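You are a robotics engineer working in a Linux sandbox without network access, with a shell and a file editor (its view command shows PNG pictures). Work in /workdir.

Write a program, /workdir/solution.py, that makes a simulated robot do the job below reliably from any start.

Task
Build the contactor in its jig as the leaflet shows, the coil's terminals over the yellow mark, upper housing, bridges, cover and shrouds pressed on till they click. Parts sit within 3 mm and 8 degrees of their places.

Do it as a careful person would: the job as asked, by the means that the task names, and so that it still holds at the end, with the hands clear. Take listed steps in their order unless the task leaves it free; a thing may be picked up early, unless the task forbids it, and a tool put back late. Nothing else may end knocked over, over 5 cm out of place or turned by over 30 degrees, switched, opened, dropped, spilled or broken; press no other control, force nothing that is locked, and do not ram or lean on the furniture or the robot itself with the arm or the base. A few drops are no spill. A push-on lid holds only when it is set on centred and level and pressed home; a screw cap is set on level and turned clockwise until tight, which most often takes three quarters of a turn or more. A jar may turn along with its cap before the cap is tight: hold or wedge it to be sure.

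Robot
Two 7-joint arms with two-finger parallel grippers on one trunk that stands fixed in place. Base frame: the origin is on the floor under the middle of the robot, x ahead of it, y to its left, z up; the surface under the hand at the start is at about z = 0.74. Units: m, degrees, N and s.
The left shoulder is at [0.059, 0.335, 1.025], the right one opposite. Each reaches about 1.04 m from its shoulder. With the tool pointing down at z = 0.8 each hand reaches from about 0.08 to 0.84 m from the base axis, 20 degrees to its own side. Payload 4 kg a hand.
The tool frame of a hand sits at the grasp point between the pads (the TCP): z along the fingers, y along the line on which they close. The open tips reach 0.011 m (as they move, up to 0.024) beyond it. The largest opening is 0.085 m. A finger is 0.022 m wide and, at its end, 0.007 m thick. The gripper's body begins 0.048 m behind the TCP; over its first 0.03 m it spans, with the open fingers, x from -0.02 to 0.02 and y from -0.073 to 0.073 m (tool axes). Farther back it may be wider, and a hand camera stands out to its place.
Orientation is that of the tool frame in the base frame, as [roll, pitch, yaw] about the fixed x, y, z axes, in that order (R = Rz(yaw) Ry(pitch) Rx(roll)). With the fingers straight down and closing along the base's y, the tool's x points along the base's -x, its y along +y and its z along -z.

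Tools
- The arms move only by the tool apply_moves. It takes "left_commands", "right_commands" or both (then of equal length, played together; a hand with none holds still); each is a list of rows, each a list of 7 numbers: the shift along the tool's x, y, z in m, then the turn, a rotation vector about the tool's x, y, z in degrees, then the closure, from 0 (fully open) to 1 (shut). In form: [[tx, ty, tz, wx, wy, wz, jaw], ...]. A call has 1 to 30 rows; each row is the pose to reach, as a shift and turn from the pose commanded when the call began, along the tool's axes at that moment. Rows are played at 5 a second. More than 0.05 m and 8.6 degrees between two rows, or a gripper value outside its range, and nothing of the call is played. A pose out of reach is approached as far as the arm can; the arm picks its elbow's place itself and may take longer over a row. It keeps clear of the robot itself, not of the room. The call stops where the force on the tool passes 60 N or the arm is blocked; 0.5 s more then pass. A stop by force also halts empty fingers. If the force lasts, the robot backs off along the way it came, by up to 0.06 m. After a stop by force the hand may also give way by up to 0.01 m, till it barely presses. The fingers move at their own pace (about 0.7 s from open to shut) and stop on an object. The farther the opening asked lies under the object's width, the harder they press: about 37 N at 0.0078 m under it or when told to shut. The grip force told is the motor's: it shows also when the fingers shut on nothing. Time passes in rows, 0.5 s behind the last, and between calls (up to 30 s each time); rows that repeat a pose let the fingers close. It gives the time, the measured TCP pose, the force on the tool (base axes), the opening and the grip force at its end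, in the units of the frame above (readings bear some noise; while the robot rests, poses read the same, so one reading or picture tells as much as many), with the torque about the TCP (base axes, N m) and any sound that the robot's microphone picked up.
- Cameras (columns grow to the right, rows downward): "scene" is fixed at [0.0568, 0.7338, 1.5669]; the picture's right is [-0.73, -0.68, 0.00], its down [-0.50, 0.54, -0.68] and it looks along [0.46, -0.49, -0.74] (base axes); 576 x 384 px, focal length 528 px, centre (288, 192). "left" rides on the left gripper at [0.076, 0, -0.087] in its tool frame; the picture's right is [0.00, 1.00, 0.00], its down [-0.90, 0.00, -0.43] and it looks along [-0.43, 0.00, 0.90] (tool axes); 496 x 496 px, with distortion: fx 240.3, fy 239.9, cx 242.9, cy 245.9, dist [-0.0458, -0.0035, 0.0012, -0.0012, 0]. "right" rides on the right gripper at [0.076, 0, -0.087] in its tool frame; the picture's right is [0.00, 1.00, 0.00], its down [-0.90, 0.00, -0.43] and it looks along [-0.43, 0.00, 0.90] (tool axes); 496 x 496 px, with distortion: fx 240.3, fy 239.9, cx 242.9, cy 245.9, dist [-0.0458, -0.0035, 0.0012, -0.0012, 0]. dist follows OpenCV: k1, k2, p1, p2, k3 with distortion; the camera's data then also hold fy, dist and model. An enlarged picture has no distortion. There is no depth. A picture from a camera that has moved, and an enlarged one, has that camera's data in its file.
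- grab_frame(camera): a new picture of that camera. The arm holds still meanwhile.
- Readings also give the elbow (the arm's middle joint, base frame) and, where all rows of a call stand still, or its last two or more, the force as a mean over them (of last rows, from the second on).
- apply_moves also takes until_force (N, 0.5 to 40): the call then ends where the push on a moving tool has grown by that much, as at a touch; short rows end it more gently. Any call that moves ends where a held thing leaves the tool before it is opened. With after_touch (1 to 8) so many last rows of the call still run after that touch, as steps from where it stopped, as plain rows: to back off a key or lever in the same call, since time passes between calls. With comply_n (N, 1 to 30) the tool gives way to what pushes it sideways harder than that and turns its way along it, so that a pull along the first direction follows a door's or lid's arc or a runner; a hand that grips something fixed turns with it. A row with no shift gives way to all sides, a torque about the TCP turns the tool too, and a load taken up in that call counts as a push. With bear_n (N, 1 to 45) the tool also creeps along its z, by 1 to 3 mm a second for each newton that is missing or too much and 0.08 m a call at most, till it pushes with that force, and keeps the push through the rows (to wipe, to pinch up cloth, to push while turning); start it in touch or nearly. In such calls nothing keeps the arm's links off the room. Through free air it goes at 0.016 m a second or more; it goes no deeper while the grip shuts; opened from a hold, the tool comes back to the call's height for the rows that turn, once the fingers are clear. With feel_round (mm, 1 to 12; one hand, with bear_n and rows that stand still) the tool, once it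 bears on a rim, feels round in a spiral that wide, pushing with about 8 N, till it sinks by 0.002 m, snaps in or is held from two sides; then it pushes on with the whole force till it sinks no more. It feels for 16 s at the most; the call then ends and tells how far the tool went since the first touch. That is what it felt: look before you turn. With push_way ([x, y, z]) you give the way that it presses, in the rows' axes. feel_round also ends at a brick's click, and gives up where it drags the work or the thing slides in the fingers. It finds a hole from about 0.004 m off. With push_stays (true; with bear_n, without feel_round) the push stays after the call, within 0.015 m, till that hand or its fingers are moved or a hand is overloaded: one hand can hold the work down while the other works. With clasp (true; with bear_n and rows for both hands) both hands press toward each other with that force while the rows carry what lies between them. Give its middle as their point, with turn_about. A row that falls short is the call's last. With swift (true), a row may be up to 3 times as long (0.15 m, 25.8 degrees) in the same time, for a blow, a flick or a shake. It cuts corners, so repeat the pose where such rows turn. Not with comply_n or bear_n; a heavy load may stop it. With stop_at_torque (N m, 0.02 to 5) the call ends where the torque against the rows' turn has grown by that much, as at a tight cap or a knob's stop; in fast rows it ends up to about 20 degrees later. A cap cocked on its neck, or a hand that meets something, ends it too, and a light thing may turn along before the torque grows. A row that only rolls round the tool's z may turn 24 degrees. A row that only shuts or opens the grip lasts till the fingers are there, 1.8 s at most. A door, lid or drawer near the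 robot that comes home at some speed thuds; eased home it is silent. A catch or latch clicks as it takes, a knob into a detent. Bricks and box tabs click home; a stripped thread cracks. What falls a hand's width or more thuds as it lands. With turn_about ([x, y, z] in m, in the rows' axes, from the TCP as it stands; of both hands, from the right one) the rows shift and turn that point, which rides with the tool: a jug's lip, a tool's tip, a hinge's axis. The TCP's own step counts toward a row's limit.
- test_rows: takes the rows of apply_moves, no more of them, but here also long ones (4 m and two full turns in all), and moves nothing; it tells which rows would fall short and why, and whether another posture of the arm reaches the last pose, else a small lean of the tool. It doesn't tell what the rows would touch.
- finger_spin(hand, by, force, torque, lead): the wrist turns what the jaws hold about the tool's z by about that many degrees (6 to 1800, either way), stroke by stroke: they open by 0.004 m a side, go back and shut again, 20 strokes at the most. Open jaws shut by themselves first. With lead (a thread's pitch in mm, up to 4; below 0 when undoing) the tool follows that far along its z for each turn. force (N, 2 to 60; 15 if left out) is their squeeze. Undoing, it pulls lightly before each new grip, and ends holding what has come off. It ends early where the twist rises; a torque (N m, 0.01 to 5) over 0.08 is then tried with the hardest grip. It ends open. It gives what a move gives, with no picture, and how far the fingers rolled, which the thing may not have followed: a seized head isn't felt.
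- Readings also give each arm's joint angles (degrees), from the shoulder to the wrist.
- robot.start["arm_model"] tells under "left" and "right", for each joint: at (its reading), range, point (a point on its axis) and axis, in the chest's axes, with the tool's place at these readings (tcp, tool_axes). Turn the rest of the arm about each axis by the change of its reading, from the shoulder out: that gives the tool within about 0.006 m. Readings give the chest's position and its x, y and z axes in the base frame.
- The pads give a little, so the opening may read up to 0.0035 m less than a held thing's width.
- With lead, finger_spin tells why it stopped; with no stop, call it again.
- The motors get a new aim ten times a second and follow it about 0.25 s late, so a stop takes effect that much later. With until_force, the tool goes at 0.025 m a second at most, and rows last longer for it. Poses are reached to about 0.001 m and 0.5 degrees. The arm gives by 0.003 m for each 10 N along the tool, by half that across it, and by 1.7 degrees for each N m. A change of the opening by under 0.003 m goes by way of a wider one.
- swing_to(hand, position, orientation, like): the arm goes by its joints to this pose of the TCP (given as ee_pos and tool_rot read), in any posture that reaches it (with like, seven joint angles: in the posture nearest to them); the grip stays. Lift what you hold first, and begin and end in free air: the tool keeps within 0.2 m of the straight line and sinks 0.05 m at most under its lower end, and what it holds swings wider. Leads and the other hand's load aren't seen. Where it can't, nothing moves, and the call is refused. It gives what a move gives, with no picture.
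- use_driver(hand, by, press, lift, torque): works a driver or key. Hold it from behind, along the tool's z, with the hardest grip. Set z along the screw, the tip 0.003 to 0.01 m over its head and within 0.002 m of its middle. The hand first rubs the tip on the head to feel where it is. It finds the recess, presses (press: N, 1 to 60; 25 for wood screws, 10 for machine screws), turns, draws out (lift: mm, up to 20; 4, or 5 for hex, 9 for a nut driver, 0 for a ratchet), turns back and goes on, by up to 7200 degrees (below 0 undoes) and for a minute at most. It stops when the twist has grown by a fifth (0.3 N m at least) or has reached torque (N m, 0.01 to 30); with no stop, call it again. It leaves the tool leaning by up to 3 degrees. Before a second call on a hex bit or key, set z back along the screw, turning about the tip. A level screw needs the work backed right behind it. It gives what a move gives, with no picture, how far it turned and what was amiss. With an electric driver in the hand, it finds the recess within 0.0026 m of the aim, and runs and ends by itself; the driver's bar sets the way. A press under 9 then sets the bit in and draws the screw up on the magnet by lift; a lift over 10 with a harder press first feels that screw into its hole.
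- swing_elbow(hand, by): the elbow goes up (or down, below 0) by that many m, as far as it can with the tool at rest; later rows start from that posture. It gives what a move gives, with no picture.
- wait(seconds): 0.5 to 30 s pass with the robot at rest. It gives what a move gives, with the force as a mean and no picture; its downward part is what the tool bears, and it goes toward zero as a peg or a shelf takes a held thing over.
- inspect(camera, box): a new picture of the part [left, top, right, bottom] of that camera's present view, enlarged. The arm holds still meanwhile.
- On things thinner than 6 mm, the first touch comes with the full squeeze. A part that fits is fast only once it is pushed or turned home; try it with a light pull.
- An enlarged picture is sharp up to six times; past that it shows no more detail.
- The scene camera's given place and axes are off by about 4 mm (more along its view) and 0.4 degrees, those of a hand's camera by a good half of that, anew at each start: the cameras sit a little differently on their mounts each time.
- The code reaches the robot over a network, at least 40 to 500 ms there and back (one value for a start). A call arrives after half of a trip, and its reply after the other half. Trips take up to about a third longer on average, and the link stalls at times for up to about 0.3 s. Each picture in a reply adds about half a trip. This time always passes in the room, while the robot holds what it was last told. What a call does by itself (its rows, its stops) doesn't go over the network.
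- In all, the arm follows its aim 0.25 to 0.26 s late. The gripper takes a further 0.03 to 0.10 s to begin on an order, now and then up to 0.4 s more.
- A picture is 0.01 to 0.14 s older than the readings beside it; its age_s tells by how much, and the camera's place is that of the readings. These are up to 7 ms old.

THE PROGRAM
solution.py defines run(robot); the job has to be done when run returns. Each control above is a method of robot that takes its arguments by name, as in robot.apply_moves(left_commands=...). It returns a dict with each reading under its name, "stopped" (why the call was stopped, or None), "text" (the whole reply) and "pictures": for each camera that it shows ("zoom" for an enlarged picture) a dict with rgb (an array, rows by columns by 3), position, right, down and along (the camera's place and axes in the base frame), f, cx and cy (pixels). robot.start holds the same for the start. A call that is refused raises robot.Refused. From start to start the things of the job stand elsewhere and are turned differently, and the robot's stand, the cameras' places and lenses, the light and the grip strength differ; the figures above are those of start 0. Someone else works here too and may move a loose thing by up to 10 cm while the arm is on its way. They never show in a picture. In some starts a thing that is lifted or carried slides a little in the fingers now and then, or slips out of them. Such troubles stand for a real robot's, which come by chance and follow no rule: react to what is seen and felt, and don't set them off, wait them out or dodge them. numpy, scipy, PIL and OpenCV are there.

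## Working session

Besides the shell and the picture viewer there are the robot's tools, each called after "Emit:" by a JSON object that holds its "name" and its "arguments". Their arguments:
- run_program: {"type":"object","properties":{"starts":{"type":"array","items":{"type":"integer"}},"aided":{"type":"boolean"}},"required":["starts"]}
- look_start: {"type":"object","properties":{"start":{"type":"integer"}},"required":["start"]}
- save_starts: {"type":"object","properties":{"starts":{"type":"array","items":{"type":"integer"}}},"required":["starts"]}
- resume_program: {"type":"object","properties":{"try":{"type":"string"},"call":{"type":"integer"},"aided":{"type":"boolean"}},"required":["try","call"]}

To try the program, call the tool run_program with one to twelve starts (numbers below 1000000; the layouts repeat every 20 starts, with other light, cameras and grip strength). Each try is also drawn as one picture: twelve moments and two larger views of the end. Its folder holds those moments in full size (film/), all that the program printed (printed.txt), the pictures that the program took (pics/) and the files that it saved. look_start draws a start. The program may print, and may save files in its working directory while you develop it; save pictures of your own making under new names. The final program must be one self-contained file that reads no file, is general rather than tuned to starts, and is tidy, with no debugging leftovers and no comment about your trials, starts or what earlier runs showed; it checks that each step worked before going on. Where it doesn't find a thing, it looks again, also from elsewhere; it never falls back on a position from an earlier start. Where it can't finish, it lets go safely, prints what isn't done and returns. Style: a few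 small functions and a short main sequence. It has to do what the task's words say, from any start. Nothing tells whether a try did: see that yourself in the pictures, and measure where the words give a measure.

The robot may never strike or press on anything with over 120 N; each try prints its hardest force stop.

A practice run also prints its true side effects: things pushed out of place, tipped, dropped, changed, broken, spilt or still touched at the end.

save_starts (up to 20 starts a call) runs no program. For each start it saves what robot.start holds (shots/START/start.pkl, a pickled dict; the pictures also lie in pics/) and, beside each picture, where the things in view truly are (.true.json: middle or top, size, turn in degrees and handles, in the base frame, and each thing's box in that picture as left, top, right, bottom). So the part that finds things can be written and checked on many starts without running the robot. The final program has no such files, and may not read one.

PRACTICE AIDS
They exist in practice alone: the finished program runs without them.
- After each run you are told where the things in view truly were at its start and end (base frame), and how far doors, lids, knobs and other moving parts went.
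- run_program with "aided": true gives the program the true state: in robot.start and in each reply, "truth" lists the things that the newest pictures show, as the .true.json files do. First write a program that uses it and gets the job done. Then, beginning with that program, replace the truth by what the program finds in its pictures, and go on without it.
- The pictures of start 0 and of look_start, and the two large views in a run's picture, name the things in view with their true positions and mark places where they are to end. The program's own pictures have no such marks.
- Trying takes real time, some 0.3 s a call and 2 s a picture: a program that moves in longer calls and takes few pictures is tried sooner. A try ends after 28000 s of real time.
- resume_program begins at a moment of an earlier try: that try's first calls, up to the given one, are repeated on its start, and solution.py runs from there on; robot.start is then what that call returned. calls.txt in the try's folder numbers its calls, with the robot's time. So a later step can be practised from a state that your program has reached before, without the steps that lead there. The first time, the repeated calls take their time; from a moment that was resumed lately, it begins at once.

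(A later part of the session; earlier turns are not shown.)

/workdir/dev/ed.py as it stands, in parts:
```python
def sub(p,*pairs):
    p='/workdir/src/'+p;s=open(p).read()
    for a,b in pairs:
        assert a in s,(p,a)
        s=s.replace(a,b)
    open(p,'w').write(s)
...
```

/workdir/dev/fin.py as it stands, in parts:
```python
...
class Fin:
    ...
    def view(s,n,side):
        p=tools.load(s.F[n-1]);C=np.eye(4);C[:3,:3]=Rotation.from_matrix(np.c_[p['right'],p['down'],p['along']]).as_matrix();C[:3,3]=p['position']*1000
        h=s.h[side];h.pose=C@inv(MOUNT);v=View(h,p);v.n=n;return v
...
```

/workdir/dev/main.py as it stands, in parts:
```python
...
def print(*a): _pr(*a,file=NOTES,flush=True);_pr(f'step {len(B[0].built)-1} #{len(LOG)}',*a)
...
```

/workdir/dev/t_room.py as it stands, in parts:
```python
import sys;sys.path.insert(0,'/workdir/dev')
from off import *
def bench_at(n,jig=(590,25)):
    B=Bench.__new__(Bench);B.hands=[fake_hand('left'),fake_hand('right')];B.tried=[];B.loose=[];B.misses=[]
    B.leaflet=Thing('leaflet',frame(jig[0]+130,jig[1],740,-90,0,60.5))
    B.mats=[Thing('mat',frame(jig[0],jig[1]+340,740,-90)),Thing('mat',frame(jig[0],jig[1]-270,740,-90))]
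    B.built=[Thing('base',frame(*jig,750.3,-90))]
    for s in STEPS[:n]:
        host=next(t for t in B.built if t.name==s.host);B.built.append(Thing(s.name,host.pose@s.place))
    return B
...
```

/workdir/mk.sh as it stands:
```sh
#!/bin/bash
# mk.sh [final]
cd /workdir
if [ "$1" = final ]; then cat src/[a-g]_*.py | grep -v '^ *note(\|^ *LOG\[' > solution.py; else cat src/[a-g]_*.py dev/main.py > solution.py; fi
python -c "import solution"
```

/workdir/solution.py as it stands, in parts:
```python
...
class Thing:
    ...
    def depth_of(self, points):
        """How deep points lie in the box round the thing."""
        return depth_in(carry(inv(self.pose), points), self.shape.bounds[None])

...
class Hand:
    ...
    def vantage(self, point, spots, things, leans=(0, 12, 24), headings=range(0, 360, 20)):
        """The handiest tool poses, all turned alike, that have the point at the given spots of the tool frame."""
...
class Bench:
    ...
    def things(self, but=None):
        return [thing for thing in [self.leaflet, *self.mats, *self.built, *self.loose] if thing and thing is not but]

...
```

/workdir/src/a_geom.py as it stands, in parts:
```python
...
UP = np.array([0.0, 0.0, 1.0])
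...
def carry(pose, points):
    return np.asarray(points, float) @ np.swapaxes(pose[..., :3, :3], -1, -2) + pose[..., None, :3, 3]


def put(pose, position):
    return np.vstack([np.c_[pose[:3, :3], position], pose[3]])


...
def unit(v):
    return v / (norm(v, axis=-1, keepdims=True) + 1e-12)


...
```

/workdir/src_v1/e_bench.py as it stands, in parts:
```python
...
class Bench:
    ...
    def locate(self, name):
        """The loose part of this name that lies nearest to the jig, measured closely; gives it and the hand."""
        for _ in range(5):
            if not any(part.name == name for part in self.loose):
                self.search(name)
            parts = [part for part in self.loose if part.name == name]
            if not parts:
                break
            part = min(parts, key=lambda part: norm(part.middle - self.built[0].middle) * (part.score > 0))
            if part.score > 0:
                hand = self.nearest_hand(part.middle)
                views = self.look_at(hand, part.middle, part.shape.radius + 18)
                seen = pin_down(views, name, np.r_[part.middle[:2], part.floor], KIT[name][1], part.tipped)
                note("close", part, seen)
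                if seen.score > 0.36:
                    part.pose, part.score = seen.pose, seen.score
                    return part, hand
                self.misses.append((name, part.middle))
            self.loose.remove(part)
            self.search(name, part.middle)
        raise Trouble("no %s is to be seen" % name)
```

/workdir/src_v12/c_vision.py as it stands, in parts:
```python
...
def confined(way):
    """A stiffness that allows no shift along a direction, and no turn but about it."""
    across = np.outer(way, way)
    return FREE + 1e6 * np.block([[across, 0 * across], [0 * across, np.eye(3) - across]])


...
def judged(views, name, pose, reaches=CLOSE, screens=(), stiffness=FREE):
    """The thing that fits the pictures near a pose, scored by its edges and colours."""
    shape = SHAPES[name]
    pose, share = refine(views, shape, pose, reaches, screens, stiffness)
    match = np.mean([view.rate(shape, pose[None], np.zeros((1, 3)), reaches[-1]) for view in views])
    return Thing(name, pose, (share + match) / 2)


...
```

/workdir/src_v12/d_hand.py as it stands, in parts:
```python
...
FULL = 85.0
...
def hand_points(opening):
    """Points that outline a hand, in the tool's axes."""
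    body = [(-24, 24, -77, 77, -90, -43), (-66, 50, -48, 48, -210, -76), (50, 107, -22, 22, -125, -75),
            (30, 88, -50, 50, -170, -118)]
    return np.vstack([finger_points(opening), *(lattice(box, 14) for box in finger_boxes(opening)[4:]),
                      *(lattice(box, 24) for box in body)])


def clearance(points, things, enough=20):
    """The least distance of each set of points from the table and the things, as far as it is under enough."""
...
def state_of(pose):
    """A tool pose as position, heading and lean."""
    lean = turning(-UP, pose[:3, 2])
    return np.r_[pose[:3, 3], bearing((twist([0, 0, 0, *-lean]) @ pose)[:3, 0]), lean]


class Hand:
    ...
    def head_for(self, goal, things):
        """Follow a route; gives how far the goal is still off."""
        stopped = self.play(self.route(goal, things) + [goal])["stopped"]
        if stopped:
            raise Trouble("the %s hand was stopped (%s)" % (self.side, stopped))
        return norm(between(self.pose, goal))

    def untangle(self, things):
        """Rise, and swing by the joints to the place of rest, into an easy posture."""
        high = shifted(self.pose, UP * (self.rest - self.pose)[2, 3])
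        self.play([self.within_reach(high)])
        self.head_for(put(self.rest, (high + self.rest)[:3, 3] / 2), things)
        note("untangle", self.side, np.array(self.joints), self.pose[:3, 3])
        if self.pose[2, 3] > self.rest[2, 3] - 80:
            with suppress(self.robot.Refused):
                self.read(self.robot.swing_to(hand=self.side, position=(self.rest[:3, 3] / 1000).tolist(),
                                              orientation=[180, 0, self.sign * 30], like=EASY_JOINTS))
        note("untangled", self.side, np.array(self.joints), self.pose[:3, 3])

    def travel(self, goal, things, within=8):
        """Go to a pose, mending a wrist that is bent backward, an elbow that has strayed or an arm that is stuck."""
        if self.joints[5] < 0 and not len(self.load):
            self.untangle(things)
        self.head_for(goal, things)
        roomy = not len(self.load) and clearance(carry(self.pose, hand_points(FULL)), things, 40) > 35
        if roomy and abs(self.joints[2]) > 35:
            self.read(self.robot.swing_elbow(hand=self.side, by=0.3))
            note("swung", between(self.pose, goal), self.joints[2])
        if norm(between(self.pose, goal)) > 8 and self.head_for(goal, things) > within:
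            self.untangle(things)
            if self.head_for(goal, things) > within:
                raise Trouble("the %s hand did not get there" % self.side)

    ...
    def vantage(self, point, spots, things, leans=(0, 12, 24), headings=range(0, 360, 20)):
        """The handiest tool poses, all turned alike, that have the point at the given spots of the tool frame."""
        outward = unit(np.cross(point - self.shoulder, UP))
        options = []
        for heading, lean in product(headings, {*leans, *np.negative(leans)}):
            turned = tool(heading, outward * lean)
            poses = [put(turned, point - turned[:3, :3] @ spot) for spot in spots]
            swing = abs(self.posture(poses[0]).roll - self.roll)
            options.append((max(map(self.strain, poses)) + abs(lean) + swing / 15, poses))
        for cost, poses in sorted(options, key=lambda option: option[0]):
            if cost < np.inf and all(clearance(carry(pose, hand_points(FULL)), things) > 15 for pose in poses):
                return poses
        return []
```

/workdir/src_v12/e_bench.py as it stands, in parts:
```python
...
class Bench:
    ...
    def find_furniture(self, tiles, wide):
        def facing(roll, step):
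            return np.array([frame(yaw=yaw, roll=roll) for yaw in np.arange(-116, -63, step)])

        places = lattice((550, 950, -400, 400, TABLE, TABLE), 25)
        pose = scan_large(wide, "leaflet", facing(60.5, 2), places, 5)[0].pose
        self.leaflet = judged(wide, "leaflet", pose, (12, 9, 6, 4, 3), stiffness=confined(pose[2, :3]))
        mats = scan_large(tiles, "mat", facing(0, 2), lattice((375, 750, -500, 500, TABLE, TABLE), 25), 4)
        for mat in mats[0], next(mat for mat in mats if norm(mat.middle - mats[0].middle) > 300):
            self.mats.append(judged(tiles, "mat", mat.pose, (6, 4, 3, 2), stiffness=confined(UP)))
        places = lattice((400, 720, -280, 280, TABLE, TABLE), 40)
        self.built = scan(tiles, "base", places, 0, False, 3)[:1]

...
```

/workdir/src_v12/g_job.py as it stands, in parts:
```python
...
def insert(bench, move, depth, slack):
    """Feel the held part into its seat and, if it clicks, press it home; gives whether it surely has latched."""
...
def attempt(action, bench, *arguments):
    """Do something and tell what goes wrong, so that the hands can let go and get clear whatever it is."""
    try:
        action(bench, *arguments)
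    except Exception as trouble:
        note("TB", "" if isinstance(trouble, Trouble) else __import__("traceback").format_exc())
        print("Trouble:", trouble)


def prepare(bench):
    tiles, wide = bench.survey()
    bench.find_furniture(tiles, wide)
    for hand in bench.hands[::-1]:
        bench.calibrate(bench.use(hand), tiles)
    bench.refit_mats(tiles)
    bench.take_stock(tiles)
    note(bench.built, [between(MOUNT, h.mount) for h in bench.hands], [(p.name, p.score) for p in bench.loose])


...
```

View /tmp/z.png

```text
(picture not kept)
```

```bash
cd /workdir; cut -c1-470 runs/043_start506/notes.txt | tail -60
```

```text
#0 R 0.00 [115.7 -36.8  76.6  93.7  35.8  94.9 141.3] [ 417.8 -348.1 1086.6] 
#0 R 6.70 [ 84.4  -8.3 116.7 101.2   7.8  75.4   7.1] [ 333.3 -535.1 1052.9] 
#0 R 8.00 [ 83.7  -8.1 117.6 101.6   7.2  74.8   2.4] [ 329.8 -539.9 1050.9] 
#0 R 9.00 [ 83.7  -8.  117.6 101.6   7.2  74.8   2.5] [ 329.8 -539.9 1051. ] 
#0 swung [ 0.2 -0.   1.  -0.2  0.   0.2] 117.60
#10 R 40.70 [ 78.9   3.  120.5 106.8  -2.6  74.4  22.1] [ 309.8 -506.8 1052.2] 
#10 R 41.70 [ 79.    2.9 120.5 106.8  -2.6  74.4  21.9] [ 310.  -506.7 1052.2] 
#10 swung [ 1.3  0.1 -2.8  0.1 -0.3 -0.3] 120.50
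#11 R 44.20 [122.4 -33.8 121.4  74.   28.5  87.3   2.3] [ 508.9 -523.  1055.2] 
#11 R 46.20 [136.4 -26.8 150.6  73.4  13.   83.2  15.3] [ 509.3 -523.5 1056.1] 
#11 swung [-1.3  1.5  1.1  0.2  0.1  0. ] 150.60
#12 R 48.80 [141.9 -38.3 144.5  60.7  22.4  75.   27.7] [ 647.4 -526.7 1039. ] 
#12 R 50.00 [145.  -37.1 151.8  60.5  17.2  74.1  30.7] [ 647.4 -526.2 1039. ] 
#12 swung [ 1.5  0.2 -0.  -0.3 -0.1  0.2] 151.80
#13 R 52.50 [155.4 -35.9 141.   66.4  23.9  72.9  28.8] [ 658.9 -349.9 1038.1] 
#13 R 53.80 [158.2 -34.7 147.2  66.3  19.5  72.   31.5] [ 658.9 -349.9 1038.2] 
#13 swung [-2.5 -1.6 -2.1 -0.   0.1 -0. ] 147.20
#14 R 56.10 [146.9 -24.5 136.6  80.3  16.6  81.6  29.9] [ 518.1 -347.7 1056.8] 
#14 R 57.50 [153.5 -22.6 147.8  79.9  11.9  80.8  34.4] [ 518.9 -347.5 1056.9] 
#14 swung [ 0.4  1.5  1.9  0.  -0.2  0. ] 147.80
#15 R 60.00 [131.2   9.3 146.6 111.6  -5.1  76.2  57. ] [ 319.3 -348.4 1054.8] 
#15 R 61.00 [131.3   9.2 146.5 111.5  -5.   76.3  56.9] [ 319.8 -348.5 1054.7] 
#15 swung [ 0.3  0.2 -0.3  0.1  0.2  0.1] 146.50
#16 R 63.50 [150.3  -4.6 115.9 103.2   4.3  74.9  24.6] [ 334.2 -150.1 1053.3] 
#16 R 64.50 [150.1  -4.4 116.  103.3   4.1  74.9  24.8] [ 334.3 -150.5 1053.4] 
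#16 swung [ 0.3 -0.5 -1.6 -0.   0.1 -0. ] 116.00
#17 R 67.00 [169.6 -35.1 125.5  69.7  27.9  88.5  20.7] [ 535.  -154.3 1056.9] 
#17 R 68.30 [172.  -33.  132.   69.8  23.9  87.1  23.7] [ 534.6 -154.6 1057.3] 
#17 swung [ 3.7 -2.8  2.3 -0.   0.   0. ] 132.00
#18 R 70.60 [172.1 -43.3 131.6  56.6  33.3  79.4  29. ] [ 672.5 -166.9 1041. ] 
#18 R 71.90 [174.2 -41.7 137.8  56.6  28.5  78.1  31.5] [ 672.2 -166.7 1041.3] 
#18 swung [-3.   1.9  1.1 -0.1 -0.1 -0. ] 137.80
#20 <leaflet 0.42 (890.6 7.8 842.0) yaw -94.1 tilt 60.5> (<base 0.59 (593.6 -73.4 771.5) yaw -90.0 tilt 0.2>)
#20 R 87.70 [175.3 -44.6 128.5  89.2  37.3  64.9  45.8] [ 509.7 -100.4  887.4] clock: 87.7 left_ee_pos: [0.3289, 0.5393, 1.0495] left_tool_rot: [-179.8, 0.0, 29.9] left_ft_force: [-0.8, 0.2, 0.2] left_wrist_torque: [0.03, 0.0, -0.02] left_gripper_width: 0.0852 left_gripper_force: 0.0 left_joint angles: [-13.1, 4.9, 27.3, 101.2, -2.1, 74.4, 11.0] left_elbow: [0.0971, 0.3464, 1.4445] right_ee_pos: [0.5097, -
#20 R 88.80 [175.3 -44.6 128.5  89.2  37.3  64.9  45.8] [ 509.9 -100.5  887.5] clock: 88.8 left_ee_pos: [0.3289, 0.5393, 1.0495] left_tool_rot: [-179.8, 0.0, 29.9] left_ft_force: [-0.2, 0.5, -0.3] left_wrist_torque: [-0.03, 0.02, -0.01] left_gripper_width: 0.0852 left_gripper_force: 0.1 left_joint angles: [-13.1, 5.0, 27.3, 101.2, -2.1, 74.4, 11.0] left_elbow: [0.0971, 0.3464, 1.4445] right_ee_pos: [0.5099
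#20 swung [ 0.4  2.4 -4.  -0.2 -0.  -0.2] 128.50
#21 R 91.20 [175.2 -69.9  95.6  63.7  69.5  93.5  42.4] [614.5 -78.7 893.6] clock: 91.2 left_ee_pos: [0.329, 0.5393, 1.0495] left_tool_rot: [-179.8, 0.0, 29.9] left_ft_force: [0.2, -0.4, -0.4] left_wrist_torque: [0.0, 0.02, 0.01] left_gripper_width: 0.0852 left_gripper_force: 0.1 left_joint angles: [-13.1, 5.0, 27.3, 101.2, -2.1, 74.4, 11.0] left_elbow: [0.0971, 0.3464, 1.4445] right_ee_pos: [0.6145, -0
#21 R 92.20 [175.2 -69.9  95.7  63.8  69.5  93.4  42.4] [614.5 -78.8 894.1] clock: 92.2 left_ee_pos: [0.329, 0.5393, 1.0495] left_tool_rot: [-179.8, 0.0, 29.9] left_ft_force: [-0.2, 0.2, 0.5] left_wrist_torque: [-0.01, 0.01, -0.02] left_gripper_width: 0.0852 left_gripper_force: 0.1 left_joint angles: [-13.1, 5.0, 27.3, 101.2, -2.1, 74.4, 11.0] left_elbow: [0.0971, 0.3464, 1.4445] right_ee_pos: [0.6145, 
#21 swung [-0.7 65.5  3.   0.4 -0.4 -0. ] 95.70
#21 R 93.10 [175.2 -70.8  94.   63.4  71.   94.6  42.2] [616.  -79.6 893.8] clock: 93.1 left_ee_pos: [0.3289, 0.5393, 1.0495] left_tool_rot: [-179.8, 0.0, 29.9] left_ft_force: [-0.1, 0.1, -0.5] left_wrist_torque: [0.03, 0.0, 0.0] left_gripper_width: 0.0852 left_gripper_force: 0.0 left_joint angles: [-13.1, 5.0, 27.3, 101.2, -2.1, 74.4, 11.0] left_elbow: [0.0971, 0.3464, 1.4445] right_ee_pos: [0.616, -0.
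#22 R 94.40 [175.3 -68.9  95.4  62.6  68.9  94.4  42.7] [616.  -80.6 905.9] clock: 94.4 left_ee_pos: [0.3289, 0.5393, 1.0495] left_tool_rot: [-179.8, 0.0, 29.9] left_ft_force: [0.0, -0.2, 0.2] left_wrist_torque: [-0.03, -0.01, 0.03] left_gripper_width: 0.0852 left_gripper_force: 0.1 left_joint angles: [-13.1, 5.0, 27.3, 101.2, -2.1, 74.4, 11.0] left_elbow: [0.0971, 0.3464, 1.4445] right_ee_pos: [0.616, 
#22 R 95.50 [175.3 -68.9  95.4  62.6  68.9  94.4  42.7] [616.1 -80.5 906.2] clock: 95.5 left_ee_pos: [0.3289, 0.5393, 1.0495] left_tool_rot: [-179.8, 0.0, 29.9] left_ft_force: [0.3, -0.1, -0.1] left_wrist_torque: [0.0, 0.0, -0.02] left_gripper_width: 0.0852 left_gripper_force: 0.0 left_joint angles: [-13.1, 5.0, 27.3, 101.2, -2.1, 74.4, 11.0] left_elbow: [0.0971, 0.3464, 1.4445] right_ee_pos: [0.6161, -
#22 swung [ -22.7  -39.1 -155.8    0.4   -0.5   29.5] 95.40
#22 R 96.40 [175.3 -69.3  90.6  61.7  71.6  98.1  42.2] [615.1 -81.4 925.8] clock: 96.4 left_ee_pos: [0.3289, 0.5393, 1.0495] left_tool_rot: [-179.8, 0.0, 29.9] left_ft_force: [0.5, 0.0, -0.4] left_wrist_torque: [-0.03, -0.02, -0.01] left_gripper_width: 0.0852 left_gripper_force: 0.0 left_joint angles: [-13.1, 5.0, 27.3, 101.2, -2.1, 74.4, 11.0] left_elbow: [0.0971, 0.3464, 1.4445] right_ee_pos: [0.6151
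#22 R 97.30 [175.2 -68.5  90.2  60.5  71.   98.9  42.6] [616.8 -83.5 937.2] clock: 97.3 left_ee_pos: [0.3289, 0.5393, 1.0495] left_tool_rot: [-179.8, 0.0, 29.9] left_ft_force: [-0.1, 0.2, -0.5] left_wrist_torque: [0.0, 0.02, -0.02] left_gripper_width: 0.0852 left_gripper_force: 0.1 left_joint angles: [-13.1, 5.0, 27.3, 101.2, -2.1, 74.4, 11.0] left_elbow: [0.0971, 0.3464, 1.4445] right_ee_pos: [0.6168, 
#22 R 98.30 [175.4 -68.3  90.2  59.7  71.   99.3  43.3] [618.2 -84.4 940.3] clock: 98.3 left_ee_pos: [0.3289, 0.5393, 1.0495] left_tool_rot: [-179.8, 0.0, 29.9] left_ft_force: [0.9, 0.3, 0.5] left_wrist_torque: [0.03, -0.05, -0.02] left_gripper_width: 0.0852 left_gripper_force: 0.0 left_joint angles: [-13.1, 5.0, 27.3, 101.2, -2.1, 74.4, 11.0] left_elbow: [0.0971, 0.3464, 1.4445] right_ee_pos: [0.6182, 
#22 untangle right [175.4 -68.3  90.2  59.7  71.   99.3  43.3] [618.2 -84.4 940.3]
#22 untangled right [175.4 -68.3  90.2  59.7  71.   99.3  43.3] [618.2 -84.4 940.3]
#22 R 99.20 [175.4 -67.3  90.   58.9  70.6  99.9  43.1] [619.7 -86.3 952.7] clock: 99.2 left_ee_pos: [0.3289, 0.5393, 1.0495] left_tool_rot: [-179.8, 0.0, 29.9] left_ft_force: [0.6, -0.8, -0.2] left_wrist_torque: [0.0, 0.01, 0.03] left_gripper_width: 0.0852 left_gripper_force: 0.1 left_joint angles: [-13.1, 5.0, 27.3, 101.2, -2.1, 74.4, 11.0] left_elbow: [0.0971, 0.3464, 1.4445] right_ee_pos: [0.6197, -
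#22 FELL SHORT [ -16.5  -40.1 -110.     1.    -1.3   28.2] [175.4 -67.3  90.   58.9  70.6  99.9  43.1] (663.99 91.72 47.86 47.86) [ 580.7 -111.3 1061.5] clock: 99.2 left_ee_pos: [0.3289, 0.5393, 1.0495] left_tool_rot: [-179.8, 0.0, 29.9] left_ft_force: [0.6, -0.8, -0.2] left_wrist_torque: [0.0, 0.01, 0.03] left_gripper_width: 0.0852 left_gripper_force: 0.1 left_joint angles: [-13.1, 5.0, 27.3, 101.2, -2.1, 74.4, 11.0] left_elbow: [0.0971, 0.3464, 1.4445] right_ee_po
#22 TB 
Trouble: the right hand did not get there
#22 R 104.20 [ 76.2 -33.5  79.7 101.6  32.8  86.2 -30.8] [ 328.  -539.8 1050.7] clock: 104.2 left_ee_pos: [0.329, 0.5393, 1.0495] left_tool_rot: [-179.8, 0.0, 29.9] left_ft_force: [-0.3, -0.8, -0.3] left_wrist_torque: [0.04, 0.01, 0.02] left_gripper_width: 0.0852 left_gripper_force: 0.1 left_joint angles: [-13.1, 5.0, 27.3, 101.2, -2.1, 74.4, 11.0] left_elbow: [0.0971, 0.3464, 1.4445] right_ee_pos: [0.328, 
#22 R 106.80 [ 87.3  -7.3 122.2 101.5   6.5  75.    3.7] [ 328.2 -539.6 1050.8] clock: 106.8 left_ee_pos: [0.3289, 0.5393, 1.0495] left_tool_rot: [-179.8, 0.0, 29.9] left_ft_force: [0.5, -0.1, -0.6] left_wrist_torque: [-0.03, -0.02, -0.01] left_gripper_width: 0.0852 left_gripper_force: 0.1 left_joint angles: [-13.1, 4.9, 27.3, 101.2, -2.1, 74.4, 11.0] left_elbow: [0.0971, 0.3464, 1.4445] right_ee_pos: [0.32
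#22 swung [ 1.8 -0.5  0.8  0.1  0.3  0.4] 122.20
Not fitted: core, bobbin, spring, armature, housing, contact, contact, contact, contact, contact, contact, bridge, bridge, bridge, cover, shroud, shroud
#22 real 101.42 cpu 13.86 MB 305
```

```bash
cd /workdir && cat > dev/t_509.py <<'E'
import sys;sys.path.insert(0,'/workdir/dev')
from t_room import *
from fin import Fin
R=Fin('042_start509');B=bench_at(13,(490,25))
for n in (173,194,215,216):
    v=R.view(n,'right');print(n,state_of(v.tool),[round(float(clearance(carry(v.tool,hand_points(o)),B.built,40)),1) for o in (85,17)])
E
python dev/t_509.py; grep -h "swung" runs/03[0-7]_*/notes.txt runs/02*/notes.txt 2>/dev/null | awk '{v=$NF; if (v<0) v=-v; n++; if (v>90) a++; if (v>75) b++} END {print n, a+0, b+0}'; grep -l "untangle " runs/0[23]*/notes.txt | wc -l; grep -h "untangle" runs/0[23]*/notes.txt | head -12
python - <<'E'
import sys;sys.path.insert(0,'/workdir/dev')
from ed import *
sub('d_hand.py',('''        self.head_for(put(self.rest, (high + self.rest)[:3, 3] / 2), things)
''','''        for _ in range(5):
            if self.head_for(put(self.rest, (high + self.rest)[:3, 3] / 2), things) < 40:
                break
'''),
('''        """Go to a pose, mending a wrist that is bent backward, an elbow that has strayed or an arm that is stuck."""
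        if self.joints[5] < 0 and not len(self.load):
''','''        """Go to a pose, mending a wrist bent backward, a wound-up shoulder, a stray elbow or an arm that is stuck."""
        if (self.joints[5] < 0 or abs(self.joints[2]) > 100) and not len(self.load):
'''),
('''        outward = unit(np.cross(point - self.shoulder, UP))
        options = []
''','''        outward = unit(np.cross(point - self.shoulder, UP))
        options, points = [], np.vstack([hand_points(FULL), hand_points(self.opening)])
'''),
('all(clearance(carry(pose, hand_points(FULL)), things) > 15 for pose in poses)','all(clearance(carry(pose, points), things) > 15 for pose in poses)'))
sub('e_bench.py',('''        for mat in mats[0], next(mat for mat in mats if norm(mat.middle - mats[0].middle) > 300):
            self.mats.append(judged(tiles, "mat", mat.pose, (6, 4, 3, 2), stiffness=confined(UP)))
''','''        mats = mats[0], next(mat for mat in mats if norm(mat.middle - mats[0].middle) > 300)
        self.mats = [judged(tiles, "mat", mat.pose, (6, 4, 3, 2), stiffness=confined(UP)) for mat in mats]
'''))
sub('g_job.py',('''    """Do something and tell what goes wrong, so that the hands can let go and get clear whatever it is."""
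''','''    """Do something and give whether it went well; any trouble is told, so that the hands can still get clear."""
'''),('''        print("Trouble:", trouble)
''','''        print("Trouble:", trouble)
        return False
    return True
'''),('''    prepare(bench)
    tries = Counter()
''','''    if not any(attempt(prepare, bench) for _ in range(3)):
        return
    tries = Counter()
'''))
E
```

```text
173 [459.52 -17.89 847.76  40.15   0.67  -0.47   0.  ] [21.4, -0.7]
194 [463.33 -21.78 849.61  40.01   0.71  -0.69   0.  ] [17.4, -1.3]
215 [447.56 -42.88 839.74  60.09   0.06   0.16  -0.  ] [26.1, 12.4]
216 [ 530.7  -153.23  844.02   60.09    0.1     0.2    -0.  ] [40.0, 40.0]
652 20 20
4
#0 untangle right [  77.    78.2  109.4  104.   -86.6   79.3 -175.5] [578.9 -97.7 912.8]
#0 untangled right [  77.    78.2  109.4  104.   -86.6   79.3 -175.5] [578.9 -97.7 912.8]
#0 untangle right [  -5.5   15.   -33.    90.8 -171.7  -76.8 -148. ] [ 429.6 -195.7 1051.2]
#0 untangled right [-25.    5.1  14.7 100.5  -1.6  74.5  10.1] [ 330.3 -540.1 1050.4]
#0 untangle right [ -39.5   77.1 -129.7   96.5   64.9  117.5  175.2] [ 453.8 -318.1 1009.7]
#0 untangled right [-25.6   5.2  13.7 100.3  -1.1  74.7   9.5] [ 330.  -540.5 1050.6]
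#0 untangle left [  76.8   78.8  109.9  103.9  -87.1   80.  -175.7] [579.6  96.4 912. ]
#0 untangled left [  76.8   78.8  109.9  103.9  -87.1   80.  -175.7] [579.6  96.4 912. ]
#0 untangle left [  -5.1   14.8  -32.1   91.1 -172.1  -76.5 -148.1] [ 429.1  195.9 1050.2]
#0 untangled left [-25.2   5.   14.4 100.6  -1.4  74.4   9.7] [ 329.9  540.3 1050.2]
#0 untangle left [ -39.9   78.6 -129.7   97.6   65.9  117.6  175.3] [455.  321.9 999.9]
#0 untangled left [-23.1   5.1  16.4 100.6  -1.3  74.5   9.6] [ 330.2  539.9 1050. ]
```

```bash
cd /workdir && grep "swung" runs/03[0-7]_*/notes.txt runs/02*/notes.txt | awk '{v=$NF; if (v<0) v=-v; if (v>90) print $1,$NF}' | head -22; ./mk.sh final && python dev/unused.py; awk 'length>120' solution.py; diff final_v12.py solution.py; cp solution.py final_v13.py; cp -r src src_v13; cat > dev/t_van.py <<'E'
import sys;sys.path.insert(0,'/workdir/dev')
from t_room import *
rng=np.random.default_rng(1)
for jig in ((490,25),(640,125),(590,-75)):
  B=bench_at(13,jig);res=[]
  for k in range(25):
    p=np.array([jig[0]+rng.uniform(-110,70),jig[1]+rng.uniform(-130,130),750]) if k else np.array([*jig,835.])
    if k and B.built[0].depth_of([p+[0,0,15]])[0]>25: continue
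    h=min(B.hands,key=lambda h:norm(p-h.shoulder));h.roll=0;h.opening=17
    res.append(next((f for f in (1,1.5,2.2) if h.vantage(p,[(15,65,85*f),(70,-60,90*f)],B.things())),None))
  print(jig,res)
E
python dev/t_van.py
```

```text
runs/033_start216/notes.txt:#86 102.50
runs/033_start216/notes.txt:#108 95.50
runs/033_start216/notes.txt:#109 95.30
runs/023_start0/notes.txt:#120 -99.20
runs/023_start0/notes.txt:#133 -120.50
runs/023_start0/notes.txt:#133 -120.30
runs/023_start0/notes.txt:#133 -120.20
runs/023_start0/notes.txt:#133 -119.90
runs/023_start0/notes.txt:#133 -120.50
runs/023_start0/notes.txt:#133 -120.30
runs/023_start0/notes.txt:#133 -120.00
runs/023_start0/notes.txt:#133 -120.10
runs/023_start0/notes.txt:#133 -119.90
runs/023_start0/notes.txt:#133 -120.50
runs/023_start0/notes.txt:#133 -120.10
runs/023_start0/notes.txt:#133 -120.00
runs/023_start0/notes.txt:#133 -119.90
runs/023_start0/notes.txt:#133 -120.50
runs/025_start0/notes.txt:#0 104.70
runs/025_start0/notes.txt:#0 105.50
unused defs ['run', '__init__', '__init__', '__init__', '__init__', '__init__', '__init__', '__init__']
unused attrs set()
undefined x top
undefined y top
undefined z top
undefined radius top
undefined axis top
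long fit 23
810c810,812
<         self.head_for(put(self.rest, (high + self.rest)[:3, 3] / 2), things)
---
>         for _ in range(5):
>             if self.head_for(put(self.rest, (high + self.rest)[:3, 3] / 2), things) < 40:
>                 break
817,818c819,820
<         """Go to a pose, mending a wrist that is bent backward, an elbow that has strayed or an arm that is stuck."""
<         if self.joints[5] < 0 and not len(self.load):
---
>         """Go to a pose, mending a wrist bent backward, a wound-up shoulder, a stray elbow or an arm that is stuck."""
>         if (self.joints[5] < 0 or abs(self.joints[2]) > 100) and not len(self.load):
856c858
<         options = []
---
>         options, points = [], np.vstack([hand_points(FULL), hand_points(self.opening)])
863c865
<             if cost < np.inf and all(clearance(carry(pose, hand_points(FULL)), things) > 15 for pose in poses):
---
>             if cost < np.inf and all(clearance(carry(pose, points), things) > 15 for pose in poses):
927,928c929,930
<         for mat in mats[0], next(mat for mat in mats if norm(mat.middle - mats[0].middle) > 300):
<             self.mats.append(judged(tiles, "mat", mat.pose, (6, 4, 3, 2), stiffness=confined(UP)))
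---
>         mats = mats[0], next(mat for mat in mats if norm(mat.middle - mats[0].middle) > 300)
>         self.mats = [judged(tiles, "mat", mat.pose, (6, 4, 3, 2), stiffness=confined(UP)) for mat in mats]
1516c1518
<     """Do something and tell what goes wrong, so that the hands can let go and get clear whatever it is."""
---
>     """Do something and give whether it went well; any trouble is told, so that the hands can still get clear."""
1520a1523,1524
>         return False
>     return True
1533c1537,1538
<     prepare(bench)
---
>     if not any(attempt(prepare, bench) for _ in range(3)):
>         return
(490, 25) [1, 1, 1, 1, 1, 1, 1, 1, 1, 1, 1, 1, 1, 1, 1, 1, 1, 1, 1, 1, 1, 1, 1, 1, 1]
(640, 125) [1, 1, 1, 1, 1, 1, 1.5, 1, 1, 1.5, 1, 1, 1, 1.5, 1, 1, 1, 1, 1, 1, 1, 1, 1, 1, 1]
(590, -75) [1, 1, 1, 1.5, 1.5, 1.5, 1, 1, 1, 1, 1, 1, 1.5, 1, 1.5, 1, 1, 1, 1, 1, 1, 1, 1.5, 1, 1]
```

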